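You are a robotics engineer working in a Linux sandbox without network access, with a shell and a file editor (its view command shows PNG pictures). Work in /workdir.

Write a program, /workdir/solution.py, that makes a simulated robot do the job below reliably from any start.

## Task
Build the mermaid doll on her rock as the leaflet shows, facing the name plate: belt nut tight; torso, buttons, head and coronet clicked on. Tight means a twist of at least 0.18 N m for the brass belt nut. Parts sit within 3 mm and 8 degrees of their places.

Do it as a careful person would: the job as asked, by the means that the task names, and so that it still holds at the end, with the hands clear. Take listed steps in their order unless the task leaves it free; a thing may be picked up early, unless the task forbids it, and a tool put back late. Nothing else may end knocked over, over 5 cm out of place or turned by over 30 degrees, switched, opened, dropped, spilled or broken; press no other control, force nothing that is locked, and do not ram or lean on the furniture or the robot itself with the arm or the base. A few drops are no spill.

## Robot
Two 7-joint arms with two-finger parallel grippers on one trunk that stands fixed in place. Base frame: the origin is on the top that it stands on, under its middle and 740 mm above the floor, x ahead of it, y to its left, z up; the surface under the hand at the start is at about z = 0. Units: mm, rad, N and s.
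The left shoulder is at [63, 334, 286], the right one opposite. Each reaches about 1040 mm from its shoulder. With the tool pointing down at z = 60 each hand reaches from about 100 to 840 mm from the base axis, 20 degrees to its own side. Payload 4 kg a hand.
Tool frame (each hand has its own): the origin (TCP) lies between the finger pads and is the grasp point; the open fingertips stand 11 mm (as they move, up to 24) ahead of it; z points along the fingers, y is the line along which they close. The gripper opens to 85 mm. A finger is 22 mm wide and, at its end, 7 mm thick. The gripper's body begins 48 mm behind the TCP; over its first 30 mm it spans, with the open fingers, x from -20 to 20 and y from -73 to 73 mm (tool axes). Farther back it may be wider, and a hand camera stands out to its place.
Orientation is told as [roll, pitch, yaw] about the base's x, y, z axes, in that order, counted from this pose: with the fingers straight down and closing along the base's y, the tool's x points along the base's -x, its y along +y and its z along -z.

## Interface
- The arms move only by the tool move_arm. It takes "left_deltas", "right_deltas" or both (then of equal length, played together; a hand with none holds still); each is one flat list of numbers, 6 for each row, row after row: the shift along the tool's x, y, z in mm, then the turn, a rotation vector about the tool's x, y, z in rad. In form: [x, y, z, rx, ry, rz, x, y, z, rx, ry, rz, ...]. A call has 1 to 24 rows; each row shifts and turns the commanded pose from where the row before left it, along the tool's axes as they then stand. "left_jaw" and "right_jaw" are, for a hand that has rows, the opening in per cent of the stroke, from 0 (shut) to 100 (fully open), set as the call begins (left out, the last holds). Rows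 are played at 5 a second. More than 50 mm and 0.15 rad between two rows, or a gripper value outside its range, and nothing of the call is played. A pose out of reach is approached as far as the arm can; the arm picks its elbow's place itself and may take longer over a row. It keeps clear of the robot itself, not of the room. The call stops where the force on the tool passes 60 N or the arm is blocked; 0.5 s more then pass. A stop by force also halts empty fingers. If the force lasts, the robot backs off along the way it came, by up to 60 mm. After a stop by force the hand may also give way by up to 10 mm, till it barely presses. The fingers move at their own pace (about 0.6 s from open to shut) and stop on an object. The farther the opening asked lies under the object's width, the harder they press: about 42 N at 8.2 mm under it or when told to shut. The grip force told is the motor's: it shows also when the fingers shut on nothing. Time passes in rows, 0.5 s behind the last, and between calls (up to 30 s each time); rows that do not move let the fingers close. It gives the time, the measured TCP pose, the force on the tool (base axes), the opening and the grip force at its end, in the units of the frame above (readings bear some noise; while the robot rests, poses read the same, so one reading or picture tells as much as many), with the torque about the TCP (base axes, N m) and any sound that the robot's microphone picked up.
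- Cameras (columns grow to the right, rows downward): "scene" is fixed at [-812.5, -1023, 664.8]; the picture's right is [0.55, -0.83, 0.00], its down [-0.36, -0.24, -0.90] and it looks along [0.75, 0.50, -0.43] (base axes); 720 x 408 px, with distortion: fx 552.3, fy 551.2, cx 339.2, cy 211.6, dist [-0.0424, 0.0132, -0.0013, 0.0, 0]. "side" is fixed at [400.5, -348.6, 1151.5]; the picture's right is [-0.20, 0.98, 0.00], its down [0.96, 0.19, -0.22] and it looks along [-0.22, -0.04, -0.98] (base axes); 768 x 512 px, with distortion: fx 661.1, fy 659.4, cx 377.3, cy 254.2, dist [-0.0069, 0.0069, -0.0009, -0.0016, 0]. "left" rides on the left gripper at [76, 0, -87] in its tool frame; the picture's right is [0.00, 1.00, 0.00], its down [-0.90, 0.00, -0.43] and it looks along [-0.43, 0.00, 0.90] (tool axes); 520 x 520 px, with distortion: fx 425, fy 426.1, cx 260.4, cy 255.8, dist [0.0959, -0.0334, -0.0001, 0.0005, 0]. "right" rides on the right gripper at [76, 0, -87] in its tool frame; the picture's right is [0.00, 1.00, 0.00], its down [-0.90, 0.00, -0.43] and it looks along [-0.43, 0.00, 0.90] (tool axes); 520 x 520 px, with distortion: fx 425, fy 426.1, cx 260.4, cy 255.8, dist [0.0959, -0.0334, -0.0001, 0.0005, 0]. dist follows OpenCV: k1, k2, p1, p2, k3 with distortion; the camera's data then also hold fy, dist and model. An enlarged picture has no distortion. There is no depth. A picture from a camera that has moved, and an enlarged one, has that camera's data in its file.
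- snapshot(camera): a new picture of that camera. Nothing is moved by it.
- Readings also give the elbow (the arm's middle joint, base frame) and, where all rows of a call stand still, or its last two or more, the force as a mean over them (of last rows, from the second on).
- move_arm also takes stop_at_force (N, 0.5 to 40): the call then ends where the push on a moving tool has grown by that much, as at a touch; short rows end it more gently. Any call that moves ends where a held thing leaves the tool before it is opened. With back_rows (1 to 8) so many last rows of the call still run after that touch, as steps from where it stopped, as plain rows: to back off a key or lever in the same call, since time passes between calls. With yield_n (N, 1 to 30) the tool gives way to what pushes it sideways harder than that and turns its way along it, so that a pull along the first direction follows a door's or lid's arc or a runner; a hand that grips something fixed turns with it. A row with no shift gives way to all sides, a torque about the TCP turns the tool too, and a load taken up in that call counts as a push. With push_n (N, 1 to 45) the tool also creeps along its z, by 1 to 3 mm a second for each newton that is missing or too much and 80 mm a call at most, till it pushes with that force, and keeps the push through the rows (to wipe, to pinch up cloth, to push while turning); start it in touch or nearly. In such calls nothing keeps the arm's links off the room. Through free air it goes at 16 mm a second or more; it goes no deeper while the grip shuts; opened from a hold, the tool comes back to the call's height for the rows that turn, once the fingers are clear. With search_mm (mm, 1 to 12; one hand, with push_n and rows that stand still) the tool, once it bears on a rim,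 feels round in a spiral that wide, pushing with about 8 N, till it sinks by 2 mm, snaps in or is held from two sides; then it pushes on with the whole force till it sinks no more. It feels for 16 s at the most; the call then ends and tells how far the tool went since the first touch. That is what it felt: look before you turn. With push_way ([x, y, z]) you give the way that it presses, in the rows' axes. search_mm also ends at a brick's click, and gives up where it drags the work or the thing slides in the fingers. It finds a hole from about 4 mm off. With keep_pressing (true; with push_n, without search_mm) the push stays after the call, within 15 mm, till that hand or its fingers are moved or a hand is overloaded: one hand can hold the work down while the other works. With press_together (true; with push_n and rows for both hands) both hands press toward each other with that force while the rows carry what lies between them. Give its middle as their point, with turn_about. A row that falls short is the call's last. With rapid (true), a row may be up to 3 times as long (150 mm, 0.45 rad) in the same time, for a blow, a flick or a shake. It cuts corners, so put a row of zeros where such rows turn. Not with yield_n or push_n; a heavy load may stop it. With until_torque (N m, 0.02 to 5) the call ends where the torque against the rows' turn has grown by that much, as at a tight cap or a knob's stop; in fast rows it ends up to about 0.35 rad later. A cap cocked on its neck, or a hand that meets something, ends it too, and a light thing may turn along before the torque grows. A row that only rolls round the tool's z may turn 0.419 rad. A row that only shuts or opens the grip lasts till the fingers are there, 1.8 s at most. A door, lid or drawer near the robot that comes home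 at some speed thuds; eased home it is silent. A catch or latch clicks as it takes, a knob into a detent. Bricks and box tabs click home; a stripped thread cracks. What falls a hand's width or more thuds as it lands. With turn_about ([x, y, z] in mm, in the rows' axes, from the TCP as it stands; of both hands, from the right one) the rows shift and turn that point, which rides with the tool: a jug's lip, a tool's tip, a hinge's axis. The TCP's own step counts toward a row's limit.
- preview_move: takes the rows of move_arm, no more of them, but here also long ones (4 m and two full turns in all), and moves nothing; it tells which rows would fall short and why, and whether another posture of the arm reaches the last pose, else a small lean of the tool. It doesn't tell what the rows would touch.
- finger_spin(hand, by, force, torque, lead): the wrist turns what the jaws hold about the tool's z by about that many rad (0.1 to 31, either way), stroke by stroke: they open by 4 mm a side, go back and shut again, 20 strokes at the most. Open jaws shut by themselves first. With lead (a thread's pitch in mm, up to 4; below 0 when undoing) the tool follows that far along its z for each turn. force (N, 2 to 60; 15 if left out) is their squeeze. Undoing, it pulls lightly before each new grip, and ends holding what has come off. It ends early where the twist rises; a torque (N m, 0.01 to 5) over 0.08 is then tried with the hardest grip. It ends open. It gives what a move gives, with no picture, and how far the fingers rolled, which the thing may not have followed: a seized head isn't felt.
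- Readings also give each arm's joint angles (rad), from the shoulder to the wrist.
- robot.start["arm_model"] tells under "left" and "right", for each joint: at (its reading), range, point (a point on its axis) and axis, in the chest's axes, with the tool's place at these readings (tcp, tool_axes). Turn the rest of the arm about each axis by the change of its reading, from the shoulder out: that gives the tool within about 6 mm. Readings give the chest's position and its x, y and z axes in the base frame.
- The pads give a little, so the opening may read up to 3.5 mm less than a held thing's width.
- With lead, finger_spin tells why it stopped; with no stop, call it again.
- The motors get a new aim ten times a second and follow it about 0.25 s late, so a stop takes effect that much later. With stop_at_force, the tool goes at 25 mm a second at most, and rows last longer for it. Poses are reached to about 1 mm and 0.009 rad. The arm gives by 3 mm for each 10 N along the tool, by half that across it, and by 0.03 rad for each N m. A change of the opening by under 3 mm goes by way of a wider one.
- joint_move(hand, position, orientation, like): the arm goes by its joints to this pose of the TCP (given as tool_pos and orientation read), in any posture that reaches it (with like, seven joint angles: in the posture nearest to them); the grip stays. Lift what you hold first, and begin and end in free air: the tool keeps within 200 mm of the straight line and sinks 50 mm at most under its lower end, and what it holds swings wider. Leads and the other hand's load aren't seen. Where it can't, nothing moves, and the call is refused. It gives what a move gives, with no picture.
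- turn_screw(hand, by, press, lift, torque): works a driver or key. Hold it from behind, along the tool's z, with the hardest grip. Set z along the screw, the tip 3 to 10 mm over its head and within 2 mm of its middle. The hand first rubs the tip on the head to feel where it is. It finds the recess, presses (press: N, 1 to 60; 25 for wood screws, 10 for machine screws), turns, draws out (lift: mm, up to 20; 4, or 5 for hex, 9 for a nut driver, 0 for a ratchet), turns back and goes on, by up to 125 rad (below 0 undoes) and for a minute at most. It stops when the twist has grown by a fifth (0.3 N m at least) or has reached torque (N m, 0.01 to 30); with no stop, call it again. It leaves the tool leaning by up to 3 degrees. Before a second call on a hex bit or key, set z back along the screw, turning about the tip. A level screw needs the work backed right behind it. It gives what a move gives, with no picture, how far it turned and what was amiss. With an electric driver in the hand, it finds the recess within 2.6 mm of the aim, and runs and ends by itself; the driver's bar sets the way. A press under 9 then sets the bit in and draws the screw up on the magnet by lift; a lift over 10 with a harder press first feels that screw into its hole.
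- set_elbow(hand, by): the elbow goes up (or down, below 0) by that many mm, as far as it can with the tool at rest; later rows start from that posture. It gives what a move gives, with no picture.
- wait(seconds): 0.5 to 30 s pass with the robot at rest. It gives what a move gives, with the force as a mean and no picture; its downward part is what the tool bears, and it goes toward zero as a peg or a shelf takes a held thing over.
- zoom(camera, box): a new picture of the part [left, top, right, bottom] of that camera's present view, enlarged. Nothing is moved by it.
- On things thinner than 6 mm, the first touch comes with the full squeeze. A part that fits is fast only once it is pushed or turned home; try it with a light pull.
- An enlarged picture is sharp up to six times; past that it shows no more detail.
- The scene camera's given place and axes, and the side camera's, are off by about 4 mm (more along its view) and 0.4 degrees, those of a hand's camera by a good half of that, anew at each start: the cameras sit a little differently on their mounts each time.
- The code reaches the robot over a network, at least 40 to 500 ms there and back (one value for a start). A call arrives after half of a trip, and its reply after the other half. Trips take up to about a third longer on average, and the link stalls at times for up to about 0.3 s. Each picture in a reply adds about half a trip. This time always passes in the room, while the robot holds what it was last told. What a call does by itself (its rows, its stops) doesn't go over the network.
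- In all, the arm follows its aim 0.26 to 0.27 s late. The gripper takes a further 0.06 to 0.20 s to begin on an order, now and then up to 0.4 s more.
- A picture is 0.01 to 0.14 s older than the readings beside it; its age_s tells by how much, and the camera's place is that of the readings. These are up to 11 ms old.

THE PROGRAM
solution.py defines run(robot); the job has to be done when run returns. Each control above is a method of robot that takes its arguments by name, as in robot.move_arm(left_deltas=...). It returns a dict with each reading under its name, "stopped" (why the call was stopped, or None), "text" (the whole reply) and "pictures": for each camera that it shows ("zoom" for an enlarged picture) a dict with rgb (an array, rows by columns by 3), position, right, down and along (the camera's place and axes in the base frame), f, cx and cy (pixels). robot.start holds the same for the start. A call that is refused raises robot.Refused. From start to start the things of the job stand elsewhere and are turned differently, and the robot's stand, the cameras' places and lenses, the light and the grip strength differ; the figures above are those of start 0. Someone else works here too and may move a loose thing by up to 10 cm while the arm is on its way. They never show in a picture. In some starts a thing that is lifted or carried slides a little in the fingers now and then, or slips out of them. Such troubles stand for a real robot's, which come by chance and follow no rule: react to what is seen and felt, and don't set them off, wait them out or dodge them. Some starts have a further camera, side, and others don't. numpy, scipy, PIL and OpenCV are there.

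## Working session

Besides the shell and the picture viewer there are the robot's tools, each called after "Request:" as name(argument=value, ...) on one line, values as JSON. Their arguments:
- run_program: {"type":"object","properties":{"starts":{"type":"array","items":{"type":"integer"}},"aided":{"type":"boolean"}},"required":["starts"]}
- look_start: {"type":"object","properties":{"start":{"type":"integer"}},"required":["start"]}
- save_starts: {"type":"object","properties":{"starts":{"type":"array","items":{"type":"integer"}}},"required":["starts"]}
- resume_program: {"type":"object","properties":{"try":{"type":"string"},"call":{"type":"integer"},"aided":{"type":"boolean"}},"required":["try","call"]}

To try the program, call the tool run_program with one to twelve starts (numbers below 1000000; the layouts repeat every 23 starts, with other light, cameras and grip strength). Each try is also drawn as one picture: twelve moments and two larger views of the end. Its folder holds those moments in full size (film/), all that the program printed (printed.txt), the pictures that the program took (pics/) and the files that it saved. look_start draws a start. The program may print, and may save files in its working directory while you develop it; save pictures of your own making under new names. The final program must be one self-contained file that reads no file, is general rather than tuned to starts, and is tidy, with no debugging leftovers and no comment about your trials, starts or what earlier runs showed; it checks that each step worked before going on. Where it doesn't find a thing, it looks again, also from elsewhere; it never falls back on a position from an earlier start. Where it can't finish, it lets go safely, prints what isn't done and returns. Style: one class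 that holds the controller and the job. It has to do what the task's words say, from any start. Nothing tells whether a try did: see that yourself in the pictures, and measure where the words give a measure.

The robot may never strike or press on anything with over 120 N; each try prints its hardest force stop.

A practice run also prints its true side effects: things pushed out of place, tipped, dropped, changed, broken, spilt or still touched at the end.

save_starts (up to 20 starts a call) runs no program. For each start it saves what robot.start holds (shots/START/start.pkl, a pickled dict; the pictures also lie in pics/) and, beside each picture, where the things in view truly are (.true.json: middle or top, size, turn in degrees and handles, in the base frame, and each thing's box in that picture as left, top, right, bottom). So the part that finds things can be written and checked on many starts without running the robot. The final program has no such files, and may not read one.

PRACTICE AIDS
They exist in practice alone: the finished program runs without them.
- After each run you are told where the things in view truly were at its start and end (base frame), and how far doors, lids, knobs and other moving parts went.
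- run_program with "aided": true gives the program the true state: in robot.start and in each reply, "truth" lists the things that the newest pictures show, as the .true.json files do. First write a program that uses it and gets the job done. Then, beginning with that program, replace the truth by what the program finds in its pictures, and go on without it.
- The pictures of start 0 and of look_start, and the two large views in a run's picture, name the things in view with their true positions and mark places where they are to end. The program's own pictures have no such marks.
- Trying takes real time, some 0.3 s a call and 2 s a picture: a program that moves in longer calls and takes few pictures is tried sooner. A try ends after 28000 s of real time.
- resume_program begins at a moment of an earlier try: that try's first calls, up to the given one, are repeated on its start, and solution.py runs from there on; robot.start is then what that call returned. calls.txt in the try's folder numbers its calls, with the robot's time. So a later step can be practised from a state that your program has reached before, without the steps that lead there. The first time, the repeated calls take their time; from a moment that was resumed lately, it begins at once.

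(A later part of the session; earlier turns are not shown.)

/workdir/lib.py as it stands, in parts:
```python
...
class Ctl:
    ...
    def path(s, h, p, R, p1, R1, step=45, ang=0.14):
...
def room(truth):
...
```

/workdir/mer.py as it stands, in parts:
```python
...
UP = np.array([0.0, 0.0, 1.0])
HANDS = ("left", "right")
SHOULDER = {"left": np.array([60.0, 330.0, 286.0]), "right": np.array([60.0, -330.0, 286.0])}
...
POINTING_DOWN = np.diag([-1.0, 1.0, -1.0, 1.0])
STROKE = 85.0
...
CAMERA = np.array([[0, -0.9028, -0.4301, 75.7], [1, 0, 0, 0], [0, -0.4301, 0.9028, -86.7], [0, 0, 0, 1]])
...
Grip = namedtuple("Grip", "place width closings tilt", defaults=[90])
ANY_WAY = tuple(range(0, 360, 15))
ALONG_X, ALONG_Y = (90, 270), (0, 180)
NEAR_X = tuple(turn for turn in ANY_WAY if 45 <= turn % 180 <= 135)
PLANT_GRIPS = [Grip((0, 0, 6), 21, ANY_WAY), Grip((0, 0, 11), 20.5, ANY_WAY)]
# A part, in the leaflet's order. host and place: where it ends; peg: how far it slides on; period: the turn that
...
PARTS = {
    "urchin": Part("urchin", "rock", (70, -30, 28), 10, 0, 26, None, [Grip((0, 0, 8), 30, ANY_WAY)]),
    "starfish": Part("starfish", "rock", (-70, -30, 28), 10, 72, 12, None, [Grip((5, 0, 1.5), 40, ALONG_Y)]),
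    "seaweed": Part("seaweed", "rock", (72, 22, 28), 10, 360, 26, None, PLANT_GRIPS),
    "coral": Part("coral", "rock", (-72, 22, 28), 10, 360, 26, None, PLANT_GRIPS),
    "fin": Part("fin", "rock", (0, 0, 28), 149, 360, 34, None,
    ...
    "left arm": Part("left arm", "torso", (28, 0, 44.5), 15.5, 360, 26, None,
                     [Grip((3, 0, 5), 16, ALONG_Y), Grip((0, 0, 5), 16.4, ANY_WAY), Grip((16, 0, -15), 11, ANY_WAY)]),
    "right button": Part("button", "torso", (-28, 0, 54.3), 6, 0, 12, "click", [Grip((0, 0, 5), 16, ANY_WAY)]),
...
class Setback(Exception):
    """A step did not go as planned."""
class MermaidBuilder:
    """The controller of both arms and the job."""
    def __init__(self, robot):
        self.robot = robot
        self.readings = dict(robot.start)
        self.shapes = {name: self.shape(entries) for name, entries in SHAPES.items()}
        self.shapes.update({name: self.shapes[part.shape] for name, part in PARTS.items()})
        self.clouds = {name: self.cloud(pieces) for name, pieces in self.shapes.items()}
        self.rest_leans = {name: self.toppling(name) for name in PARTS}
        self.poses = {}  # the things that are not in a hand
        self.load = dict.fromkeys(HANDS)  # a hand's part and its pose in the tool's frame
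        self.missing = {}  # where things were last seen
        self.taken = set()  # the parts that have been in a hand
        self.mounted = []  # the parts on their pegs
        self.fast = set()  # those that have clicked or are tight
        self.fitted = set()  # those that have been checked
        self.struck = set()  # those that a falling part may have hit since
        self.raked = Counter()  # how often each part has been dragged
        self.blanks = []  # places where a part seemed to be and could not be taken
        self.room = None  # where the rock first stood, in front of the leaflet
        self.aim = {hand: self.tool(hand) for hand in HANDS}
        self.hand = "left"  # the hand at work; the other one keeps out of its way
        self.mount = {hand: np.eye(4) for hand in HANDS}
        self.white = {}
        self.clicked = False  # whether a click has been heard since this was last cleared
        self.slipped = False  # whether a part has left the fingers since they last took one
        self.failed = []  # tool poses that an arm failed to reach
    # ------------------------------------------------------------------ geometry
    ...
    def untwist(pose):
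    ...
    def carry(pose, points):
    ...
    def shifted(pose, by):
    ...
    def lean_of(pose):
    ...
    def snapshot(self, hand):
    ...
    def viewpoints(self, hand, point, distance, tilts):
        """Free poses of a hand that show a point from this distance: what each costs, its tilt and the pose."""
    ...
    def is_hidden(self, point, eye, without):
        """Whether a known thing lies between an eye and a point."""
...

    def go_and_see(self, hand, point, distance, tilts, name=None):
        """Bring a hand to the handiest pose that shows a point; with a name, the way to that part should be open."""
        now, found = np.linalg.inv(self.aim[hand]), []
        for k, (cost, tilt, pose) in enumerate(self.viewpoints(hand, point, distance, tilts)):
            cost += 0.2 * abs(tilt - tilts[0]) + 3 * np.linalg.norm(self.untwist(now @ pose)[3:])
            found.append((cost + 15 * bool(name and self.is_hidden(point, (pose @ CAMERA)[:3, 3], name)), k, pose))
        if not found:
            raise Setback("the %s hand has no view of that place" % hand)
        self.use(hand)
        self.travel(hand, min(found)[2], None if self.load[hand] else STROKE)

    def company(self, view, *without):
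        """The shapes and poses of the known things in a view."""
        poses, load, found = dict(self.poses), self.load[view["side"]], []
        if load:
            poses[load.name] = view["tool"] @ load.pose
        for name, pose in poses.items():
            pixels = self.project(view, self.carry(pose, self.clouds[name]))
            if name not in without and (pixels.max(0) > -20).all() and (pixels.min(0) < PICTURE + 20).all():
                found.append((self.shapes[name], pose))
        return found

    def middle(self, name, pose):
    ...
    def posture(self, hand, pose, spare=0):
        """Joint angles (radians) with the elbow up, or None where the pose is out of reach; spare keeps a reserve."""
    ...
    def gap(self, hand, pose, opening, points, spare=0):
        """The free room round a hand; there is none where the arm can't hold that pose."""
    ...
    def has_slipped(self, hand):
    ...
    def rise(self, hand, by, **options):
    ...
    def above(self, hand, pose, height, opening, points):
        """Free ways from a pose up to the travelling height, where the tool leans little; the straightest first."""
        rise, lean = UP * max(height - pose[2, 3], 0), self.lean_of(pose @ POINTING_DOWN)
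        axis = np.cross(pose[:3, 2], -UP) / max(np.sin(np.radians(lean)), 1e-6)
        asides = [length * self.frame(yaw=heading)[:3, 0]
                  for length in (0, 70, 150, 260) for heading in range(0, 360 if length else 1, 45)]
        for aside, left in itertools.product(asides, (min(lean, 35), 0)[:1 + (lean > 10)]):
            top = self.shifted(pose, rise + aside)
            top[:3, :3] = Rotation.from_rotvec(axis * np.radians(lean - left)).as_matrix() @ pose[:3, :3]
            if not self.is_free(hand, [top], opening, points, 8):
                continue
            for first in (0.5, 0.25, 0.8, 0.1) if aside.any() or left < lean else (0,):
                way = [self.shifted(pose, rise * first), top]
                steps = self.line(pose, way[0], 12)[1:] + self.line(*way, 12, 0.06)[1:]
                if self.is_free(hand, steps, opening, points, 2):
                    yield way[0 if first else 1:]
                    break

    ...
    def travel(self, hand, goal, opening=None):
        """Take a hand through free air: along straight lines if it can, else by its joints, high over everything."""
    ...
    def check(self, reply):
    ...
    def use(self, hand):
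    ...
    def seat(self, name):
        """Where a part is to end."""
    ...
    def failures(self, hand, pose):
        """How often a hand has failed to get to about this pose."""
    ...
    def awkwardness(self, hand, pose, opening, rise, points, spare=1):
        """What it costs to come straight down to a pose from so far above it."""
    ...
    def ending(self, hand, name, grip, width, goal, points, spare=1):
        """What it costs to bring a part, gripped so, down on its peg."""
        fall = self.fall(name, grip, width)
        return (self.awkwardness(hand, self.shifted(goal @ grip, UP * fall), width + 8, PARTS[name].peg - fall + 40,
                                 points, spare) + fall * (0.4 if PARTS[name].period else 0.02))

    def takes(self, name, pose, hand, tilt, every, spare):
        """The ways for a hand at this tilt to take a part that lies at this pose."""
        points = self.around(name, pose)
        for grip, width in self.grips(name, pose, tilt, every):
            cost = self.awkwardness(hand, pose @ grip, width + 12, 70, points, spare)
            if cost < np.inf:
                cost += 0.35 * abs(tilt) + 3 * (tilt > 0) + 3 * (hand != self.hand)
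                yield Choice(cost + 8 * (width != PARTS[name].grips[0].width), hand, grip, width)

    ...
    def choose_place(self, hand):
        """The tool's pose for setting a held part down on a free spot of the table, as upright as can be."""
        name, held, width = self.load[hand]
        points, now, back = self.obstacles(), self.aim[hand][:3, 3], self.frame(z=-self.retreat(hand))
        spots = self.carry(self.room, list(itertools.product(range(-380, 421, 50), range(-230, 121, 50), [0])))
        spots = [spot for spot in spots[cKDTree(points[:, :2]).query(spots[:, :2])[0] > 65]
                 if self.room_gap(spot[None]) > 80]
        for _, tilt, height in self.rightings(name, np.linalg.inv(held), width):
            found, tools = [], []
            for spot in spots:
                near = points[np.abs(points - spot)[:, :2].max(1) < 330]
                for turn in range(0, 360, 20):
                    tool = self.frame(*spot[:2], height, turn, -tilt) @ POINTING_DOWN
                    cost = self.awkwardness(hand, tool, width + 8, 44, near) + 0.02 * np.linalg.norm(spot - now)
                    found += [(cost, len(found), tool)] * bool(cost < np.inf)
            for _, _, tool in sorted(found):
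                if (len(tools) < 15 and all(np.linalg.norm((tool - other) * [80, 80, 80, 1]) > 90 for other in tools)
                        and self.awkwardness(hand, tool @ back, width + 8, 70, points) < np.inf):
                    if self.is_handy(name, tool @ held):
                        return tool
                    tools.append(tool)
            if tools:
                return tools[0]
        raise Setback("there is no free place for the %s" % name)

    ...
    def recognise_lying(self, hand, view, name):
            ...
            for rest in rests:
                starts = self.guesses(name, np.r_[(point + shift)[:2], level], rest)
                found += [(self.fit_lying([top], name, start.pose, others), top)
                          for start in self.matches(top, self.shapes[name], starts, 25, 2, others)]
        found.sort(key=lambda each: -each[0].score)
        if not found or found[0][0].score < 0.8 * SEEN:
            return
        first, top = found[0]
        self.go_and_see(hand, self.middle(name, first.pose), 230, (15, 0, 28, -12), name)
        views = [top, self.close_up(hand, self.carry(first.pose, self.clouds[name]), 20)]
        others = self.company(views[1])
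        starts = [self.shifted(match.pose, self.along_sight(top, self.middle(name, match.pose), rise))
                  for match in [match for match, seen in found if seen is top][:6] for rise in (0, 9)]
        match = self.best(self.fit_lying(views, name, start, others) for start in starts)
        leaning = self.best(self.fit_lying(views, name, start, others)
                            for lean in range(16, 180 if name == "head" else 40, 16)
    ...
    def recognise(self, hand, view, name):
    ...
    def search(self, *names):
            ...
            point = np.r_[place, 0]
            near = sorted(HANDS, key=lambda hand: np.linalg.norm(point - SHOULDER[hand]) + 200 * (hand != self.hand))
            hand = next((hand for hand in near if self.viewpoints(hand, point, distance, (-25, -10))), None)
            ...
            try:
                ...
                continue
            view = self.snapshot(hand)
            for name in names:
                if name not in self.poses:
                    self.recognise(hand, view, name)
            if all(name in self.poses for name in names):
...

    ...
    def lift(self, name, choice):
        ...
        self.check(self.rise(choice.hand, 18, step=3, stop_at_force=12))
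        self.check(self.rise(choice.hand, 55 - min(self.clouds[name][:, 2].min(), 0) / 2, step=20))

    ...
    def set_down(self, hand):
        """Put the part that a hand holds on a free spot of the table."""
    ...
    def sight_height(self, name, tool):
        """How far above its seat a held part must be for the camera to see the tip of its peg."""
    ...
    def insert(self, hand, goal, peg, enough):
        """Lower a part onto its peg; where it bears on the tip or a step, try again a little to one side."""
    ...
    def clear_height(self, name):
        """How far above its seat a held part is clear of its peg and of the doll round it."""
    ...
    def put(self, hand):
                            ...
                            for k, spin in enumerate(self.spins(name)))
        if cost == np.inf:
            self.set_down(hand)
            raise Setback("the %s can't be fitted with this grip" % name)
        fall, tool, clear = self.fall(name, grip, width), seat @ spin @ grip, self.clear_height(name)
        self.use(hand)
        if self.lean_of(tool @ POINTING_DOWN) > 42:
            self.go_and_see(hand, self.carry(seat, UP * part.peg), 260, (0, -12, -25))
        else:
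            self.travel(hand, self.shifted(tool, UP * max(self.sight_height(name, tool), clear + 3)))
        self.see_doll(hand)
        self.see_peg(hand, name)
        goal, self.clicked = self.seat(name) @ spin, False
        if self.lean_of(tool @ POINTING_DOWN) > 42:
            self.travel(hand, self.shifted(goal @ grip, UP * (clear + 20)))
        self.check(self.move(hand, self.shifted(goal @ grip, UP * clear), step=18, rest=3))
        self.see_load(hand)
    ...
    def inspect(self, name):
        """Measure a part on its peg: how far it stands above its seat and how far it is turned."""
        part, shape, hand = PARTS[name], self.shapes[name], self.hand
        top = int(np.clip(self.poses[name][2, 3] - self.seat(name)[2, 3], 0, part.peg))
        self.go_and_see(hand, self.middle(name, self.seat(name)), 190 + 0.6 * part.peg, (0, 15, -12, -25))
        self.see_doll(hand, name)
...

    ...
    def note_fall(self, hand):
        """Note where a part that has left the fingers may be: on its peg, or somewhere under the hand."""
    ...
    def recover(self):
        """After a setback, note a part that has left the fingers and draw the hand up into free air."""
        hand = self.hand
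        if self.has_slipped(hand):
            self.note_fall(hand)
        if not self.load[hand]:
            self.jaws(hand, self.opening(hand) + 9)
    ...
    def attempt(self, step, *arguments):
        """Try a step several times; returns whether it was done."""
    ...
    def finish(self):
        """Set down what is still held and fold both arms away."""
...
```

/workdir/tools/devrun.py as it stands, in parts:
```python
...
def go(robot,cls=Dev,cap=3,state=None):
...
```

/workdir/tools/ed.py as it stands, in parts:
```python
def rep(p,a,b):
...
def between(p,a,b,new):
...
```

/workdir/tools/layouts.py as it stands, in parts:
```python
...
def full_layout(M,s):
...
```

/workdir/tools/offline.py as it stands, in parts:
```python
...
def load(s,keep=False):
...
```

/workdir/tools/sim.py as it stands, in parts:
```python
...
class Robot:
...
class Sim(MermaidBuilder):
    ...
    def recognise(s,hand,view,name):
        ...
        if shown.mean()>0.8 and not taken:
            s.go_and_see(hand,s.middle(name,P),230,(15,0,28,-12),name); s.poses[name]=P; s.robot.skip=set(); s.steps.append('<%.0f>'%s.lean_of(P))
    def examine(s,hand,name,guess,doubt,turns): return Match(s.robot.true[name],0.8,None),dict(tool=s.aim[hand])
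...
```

```bash
cd /workdir; python3 - <<'E'
import sys; sys.path.insert(0,'tools')
from ed import *
p='src/40_moves.py'
rep(p,'for first in (0.5, 0.25, 0.8, 0.1) if aside.any()','for first in (0.5, 0.25, 0.8, 0.1, 0) if aside.any()')
p='src/50_plan.py'
rep(p,'''                        and self.awkwardness(hand, tool @ back, width + 8, 70, points) < np.inf):
''','''                        and self.awkwardness(hand, tool @ back, width + 8, 70, points) < np.inf
                        and any(self.above(hand, self.shifted(tool, UP * 45), 340, width, points))):
''')
p='src/70_job.py'
rep(p,'''        if cost == np.inf:
            self.set_down(hand)
            raise Setback("the %s can't be fitted with this grip" % name)
        fall, tool, clear = self.fall(name, grip, width), seat @ spin @ grip, self.clear_height(name)
        self.use(hand)
        if self.lean_of(tool @ POINTING_DOWN) > 42:
            self.go_and_see(hand, self.carry(seat, UP * part.peg), 260, (0, -12, -25))
        else:
            self.travel(hand, self.shifted(tool, UP * max(self.sight_height(name, tool), clear + 3)))
''','''        fall, tool, clear = self.fall(name, grip, width), seat @ spin @ grip, self.clear_height(name)
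        if cost == np.inf or self.failures(hand, tool) > 1:
            self.set_down(hand)
            raise Setback("the %s can't be fitted with this grip" % name)
        over = self.shifted(tool, UP * max(self.sight_height(name, tool), clear + 3))
        aside = self.lean_of(tool @ POINTING_DOWN) > 42 or self.gap(hand, over, width, points, 0.5) < 3
        self.use(hand)
        if aside:
            self.go_and_see(hand, self.carry(seat, UP * part.peg), 260, (0, -12, -25))
        else:
            self.travel(hand, over)
''')
rep(p,'''        if self.lean_of(tool @ POINTING_DOWN) > 42:
            self.travel(hand, self.shifted(goal @ grip, UP * (clear + 20)))''','''        if aside:
            self.travel(hand, self.shifted(goal @ grip, UP * (clear + 20)))''')
rep(p,'''self.check(self.rise(choice.hand, 55 - min(self.clouds[name][:, 2].min(), 0) / 2, step=20))''','''self.check(self.rise(choice.hand, 55 - min(self.clouds[name][:, 2].min(), 0) / 2, step=5, stop_at_force=15))''')
E
python3 build.py; awk 'length>120' mer.py; cat > tools/nominal.py <<'E'
from sim import *
import sim
for s in map(int,sys.argv[1:]):
    R=Robot(None); M=Sim(R); M.poses=dict(full_layout(G,s)); M.room=M.poses['rock']; M.lives=3; M.hand='right' if M.room[1,3]<0 else 'left'; R.true=dict(M.poses); t=time.time()
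    og=Sim.go_and_see
    try:
        for n in PARTS:
            M.name=n
            if n in M.poses: M.steps.append(n[:2]+':'); M.attempt(M.add,n)
        M.finish(); ok=True
    except Exception as e: ok=False; M.steps.append(repr(e))
    print(s,ok,'simtime %.0f'%R.t,' '.join(M.steps).replace(' put','>').replace(': ',':'),R.flags,'%.0fs'%(time.time()-t),flush=True)
E
(timeout 500 python3 tools/nominal.py 0 2 16 8 > /tmp/a.txt &); timeout 300 python3 tools/sim.py '207,117,127,107,' x | cut -c1-250; timeout 200 python3 tools/nominal.py 1 5 20; cat /tmp/a.txt
```

```text
                      [Grip((-3, 0, 5), 16, ALONG_Y), Grip((0, 0, 5), 16.4, ANY_WAY), Grip((-16, 0, -15), 11, ANY_WAY)]),
FAIL 207 L2 teal tail table gap 47 at [-169.  -28.] | . <71> L0/21 set . <0> L-26/17 !the left hand has no view of that place. !the left hand has no view of that place. !the left hand has no view of that place. !the left hand has no view of that plac
ok   117 L3 head tray gap 41 at [151. -24.] | . <85> L0/11 set . <0> L0/12 put0 |  27s
ok   127 L11 teal tail table gap 3 at [-233.   84.] | . <180> L47/26 set . <71> R47/30 set R0/4 put0 |  31s
FAIL 107 L2 teal tail table gap 2 at [-142.   30.] | . <71> gree:L0/5 slid gree:L-12/6 slid gree:L-12/6 slid L0/204 set . <0> L-26/16 !the left hand has no view of that place. !the left hand has no view of that place. !the left hand has no view of th
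1 True simtime 932 ur:L0/5>0 st:R0/10>0 se:L0/20>0 co:L12/14>12 fi:R-26/28>26 pu:R-26/14>26 bl:L0/8>0 te:L0/4>0 gr:L0/5>0 fr:L0/5>0 nu:L0/4>0 to:L0/4>0 ri:L0/11>0 le:L0/11>0 ri:L0/7>0 le:L0/7>0 ne:L0/10>0 he:L-12/14>12 wi:L0/8>0 co:L0/4>0 [] 53s
5 True simtime 918 ur:L0/6>0 st:R0/12>0 se:R-32/14 slid R12/17>12 co:R-12/12>12 fi:R-26/24>26 pu:R-26/14>26 bl:L0/8>0 te:L0/4>0 gr:L0/5>0 fr:L0/4>0 nu:L0/4>0 to:L0/4>0 ri:L0/11>0 le:L0/11>0 ri:L0/7>0 le:L0/7>0 ne:L0/10>0 he:L-12/14>12 wi:L0/8>0 co:L0/4>0 [] 56s
20 True simtime 975 ur:R12/15>12 st:L-12/19>12 se:R12/31>12 co:L-12/20>12 fi:L0/10 slid R34/34>34 pu:R24/16>24 bl:R12/15>12 te:R12/15>12 gr:R12/15>12 fr:R0/10>0 nu:R0/8>0 to:R0/6>0 ri:R0/13>0 le:R0/11>0 ri:R0/10>0 le:R0/7>0 ne:R0/10>0 he:R-12/14>12 wi:R0/7>0 co:R0/4>0 [] 68s
0 True simtime 988 ur:R12/15>12 st:L-12/17>12 se:R12/29>12 co:L24/18 slid L-12/22>12 fi:R34/33>34 pu:R24/17>24 bl:R12/15>12 te:R12/14>12 gr:R12/15>12 fr:R0/9>0 nu:R0/8>0 to:R0/6>0 ri:R0/13>0 le:R0/11>0 ri:R0/13>0 le:R0/7>0 ne:R0/10>0 he:R-12/14>12 wi:R0/7>0 co:R0/4>0 [] 77s
2 True simtime 985 ur:R12/16>12 st:L-12/17>12 se:R12/29>12 co:L-26/24>26 fi:L0/13 slid R34/30>34 pu:R24/16>24 bl:R12/15>12 te:R12/15>12 gr:R12/15>12 fr:R0/9>0 nu:R0/8>0 to:R0/6>0 ri:R0/13>0 le:R0/11>0 ri:R0/11>0 le:R0/7>0 ne:R0/10>0 he:R-12/14>12 wi:R0/7>0 co:R0/4>0 [] 75s
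16 True simtime 895 ur:L0/5>0 st:R-12/26>12 se:R-26/23>26 co:R-12/13>12 fi:R-26/25>26 pu:L0/12>0 bl:L0/5>0 te:L0/4>0 gr:L0/4>0 fr:L0/4>0 nu:L0/4>0 to:L0/5>0 ri:L0/12>0 le:L0/12>0 ri:L0/7>0 le:L0/7>0 ne:L0/9>0 he:L-12/14>12 wi:L0/8>0 co:L0/4>0 [] 47s
8 True simtime 1035 ur:R12/16>12 st:L-12/18>12 se:L12/12 slid R12/34>12 co:L24/33>24 fi:L0/5 slid R34/34>34 pu:R12/15>12 bl:R12/15>12 te:R12/14>12 gr:R12/15>12 fr:R0/9>0 nu:R0/10>0 to:R0/6>0 ri:R0/13>0 le:R0/12>0 ri:R0/12>0 le:R0/7>0 ne:R0/10>0 he:R-12/14>12 wi:R0/8>0 co:R0/4>0 [] 84s
```

```bash
cd /workdir; python3 - <<'E'
import sys; sys.path.insert(0,'tools')
from ed import *
p='src/25_look.py'
between(p,'    def go_and_see(','    def company(','''    def go_and_see(self, first, point, distance, tilts, name=None):
        """Bring this hand, or else the other, to the handiest pose that shows a point, past all but a named part."""
        for hand in [first] if self.load[first] else sorted(HANDS, key=lambda hand: hand != first):
            now, found = np.linalg.inv(self.aim[hand]), []
            for k, (cost, tilt, pose) in enumerate(self.viewpoints(hand, point, distance, tilts)):
                cost += 0.2 * abs(tilt - tilts[0]) + 3 * np.linalg.norm(self.untwist(now @ pose)[3:])
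                found.append((cost + 15 * bool(name and self.is_hidden(point, (pose @ CAMERA)[:3, 3], name)), k, pose))
            if found:
                self.use(hand)
                self.travel(hand, min(found)[2], None if self.load[hand] else STROKE)
                return hand
        raise Setback("there is no view of that place")

''')
p='src/60_find.py'
between(p,'''            near = sorted(HANDS, key=lambda hand: np.linalg.norm(point - SHOULDER[hand])''','''            view = self.snapshot(hand)
            for name in names:''','''            hand = min(HANDS, key=lambda hand: np.linalg.norm(point - SHOULDER[hand]) + 200 * (hand != self.hand))
            try:
                self.go_and_see(hand, point, distance, (-25, -10))
            except Setback:
                continue
''')
rep(p,'''            view = self.snapshot(hand)
            for name in names:
                if name not in self.poses:
                    self.recognise(hand, view, name)''','''            view = self.snapshot(self.hand)
            for name in names:
                if name not in self.poses:
                    self.recognise(self.hand, view, name)''')
rep(p,'''        self.go_and_see(hand, self.middle(name, first.pose), 230''','''        hand = self.go_and_see(hand, self.middle(name, first.pose), 230''')
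p='src/70_job.py'
rep(p,'''        part, shape, hand = PARTS[name], self.shapes[name], self.hand
''','''        part, shape = PARTS[name], self.shapes[name]
''')
rep(p,'''        self.go_and_see(hand, self.middle(name, self.seat(name)), 190''','''        hand = self.go_and_see(self.hand, self.middle(name, self.seat(name)), 190''')
rep(p,'''        if cost == np.inf or self.failures(hand, tool) > 1:
            self.set_down(hand)''','''        if cost == np.inf or self.setbacks > 2:
            self.failed.append((hand, tool))
            self.set_down(hand)''')
rep(p,'''        self.slipped = False
''','''        self.slipped, self.setbacks = False, 0
''')
rep(p,'''        hand = self.hand
        if self.has_slipped(hand):
            self.note_fall(hand)''','''        hand = self.hand
        self.setbacks += 1
        if self.has_slipped(hand):
            self.note_fall(hand)''')
p='src/05_class.py'
rep(p,'''        self.failed = []''','''        self.setbacks = 0  # how many there have been since then
        self.failed = []''')
p='src/50_plan.py'
between(p,'''        fall = self.fall(name, grip, width)
        return (self.awkwardness''','''    def takes(''','''        fall, tool, part = self.fall(name, grip, width), goal @ grip, PARTS[name]
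        cost = self.awkwardness(hand, self.shifted(tool, UP * fall), width + 8, part.peg - fall + 40, points, spare)
        if cost < np.inf and self.posture(hand, self.shifted(tool, UP * (part.peg + 70)), 0.5) is None:
            cost += 20
        return cost + fall * (0.4 if part.period else 0.02)

''')
p='src/04_parts.py'
rep(p,'''                      [Grip((-3, 0, 5), 16, ALONG_Y), Grip((0, 0, 5), 16.4, ANY_WAY), Grip((-16, 0, -15), 11, ANY_WAY)]),''','''                      [Grip((-3, 0, 5), 16, ALONG_Y), ARM_HUB, Grip((-16, 0, -15), 11, ANY_WAY)]),''')
rep(p,'''[Grip((3, 0, 5), 16, ALONG_Y), Grip((0, 0, 5), 16.4, ANY_WAY), Grip((16''','''[Grip((3, 0, 5), 16, ALONG_Y), ARM_HUB, Grip((16''')
rep(p,'''PLANT_GRIPS = ''','''ARM_HUB = Grip((0, 0, 5), 16.4, ANY_WAY)
PLANT_GRIPS = ''')
p='tools/sim.py'
rep(p,"s.go_and_see(hand,s.middle(name,P),230","s.go_and_see(hand,s.middle(name,P),230")
E
python3 build.py; awk 'length>120' mer.py; (timeout 500 python3 tools/nominal.py 0 22 > /tmp/a.txt &); timeout 300 python3 tools/sim.py '207,107,' x | cut -c1-250; timeout 200 python3 tools/nominal.py 2; cat /tmp/a.txt
```

```text
ok   207 L2 teal tail table gap 47 at [-169.  -28.] | . <71> L0/21 set . <0> L-26/17 put26 |  13s
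ok   107 L2 teal tail table gap 2 at [-142.   30.] | . <71> gree:L0/5 slid gree:L-12/6 slid gree:L-12/6 slid L0/204 set . <0> L-26/17 put26 |  31s
2 True simtime 985 ur:R12/16>12 st:L-12/17>12 se:R12/29>12 co:L-26/24>26 fi:L0/13 slid R34/30>34 pu:R24/16>24 bl:R12/15>12 te:R12/15>12 gr:R12/15>12 fr:R0/9>0 nu:R0/8>0 to:R0/6>0 ri:R0/13>0 le:R0/11>0 ri:R0/11>0 le:R0/7>0 ne:R0/10>0 he:R-12/14>12 wi:R0/7>0 co:R0/4>0 [] 48s
0 True simtime 988 ur:R12/15>12 st:L-12/17>12 se:R12/29>12 co:L24/18 slid L-12/22>12 fi:R34/33>34 pu:R24/17>24 bl:R12/15>12 te:R12/14>12 gr:R12/15>12 fr:R0/9>0 nu:R0/8>0 to:R0/6>0 ri:R0/13>0 le:R0/11>0 ri:R0/13>0 le:R0/7>0 ne:R0/10>0 he:R-12/14>12 wi:R0/7>0 co:R0/4>0 [] 56s
```

```bash
cd /workdir; ls runs | tail -14; for d in runs/025* runs/026*; do tail -1 $d/log.txt; done 2>/dev/null | head -20; cat ld
```

```text
025_start1
025_start17
025_start2
025_start4
025_start7
025_start9
026_start1
026_start10
026_start16
026_start18
026_start2
026_start6
026_start8
026_start9
[956 2291s] END real 5228 cpu 231
[977 2139s] END real 5032 cpu 222
[975 2268s] END real 5072 cpu 228
[1185 2458s] END real 5927 cpu 253
[995 2066s] END real 4825 cpu 242
[1009 2260s] END real 5236 cpu 229
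[449 1443s] END real 2482 cpu 556
[423 1100s] END real 1635 cpu 235
[266 888s] END real 2381 cpu 1110
[281 701s] END real 1087 cpu 197
[496 1549s] END real 2695 cpu 621
[293 868s] END real 1391 cpu 289
[535 1472s] END real 2467 cpu 509
[520 1364s] END real 1954 cpu 284
#!/bin/bash
# ld RUN from [to]: very compact log, repeated lines dropped
W=${W:-170} ./lc "$@" | grep -v -E "stops so far|examine.* d \[|SLIDE .* False|dropped on purpose|\['put'\]|  *search \(" | sed -E 's/ real [0-9]+ cpu [0-9]+//; s/ tail section//g; s/\.0\b//g; s/, \[[0-9, ]*\]\)\]$/)]/' | awk '{k=$0; sub(/^\[[^]]*\] */,"",k); if(k==p1||k==p2||k==p3){next} print; p3=p2; p2=p1; p1=k}'
```

```bash
cd /workdir; cat > solution.py <<'E'
import sys; sys.path.insert(0,'/workdir/tools')
from devrun import *
def run(robot): go(robot,cap=14)
E
cat > /tmp/m.py <<'E'
import sys,resource,time; sys.path.insert(0,'/workdir'); sys.path.insert(0,'/workdir/tools')
from layouts import *
t=time.time(); M=MermaidBuilder(Fake); print(time.time()-t,resource.getrusage(0).ru_maxrss/1e3)
E
python3 /tmp/m.py; free -m; df -h /workdir | tail -1; pgrep -a python
```

```text
2.351726531982422 132.264
               total        used        free      shared  buff/cache   available
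Mem:            3987         376        3560          13         283        3610
Swap:              0           0           0
/dev/vda        252G  3.9G   78G   5% /
```

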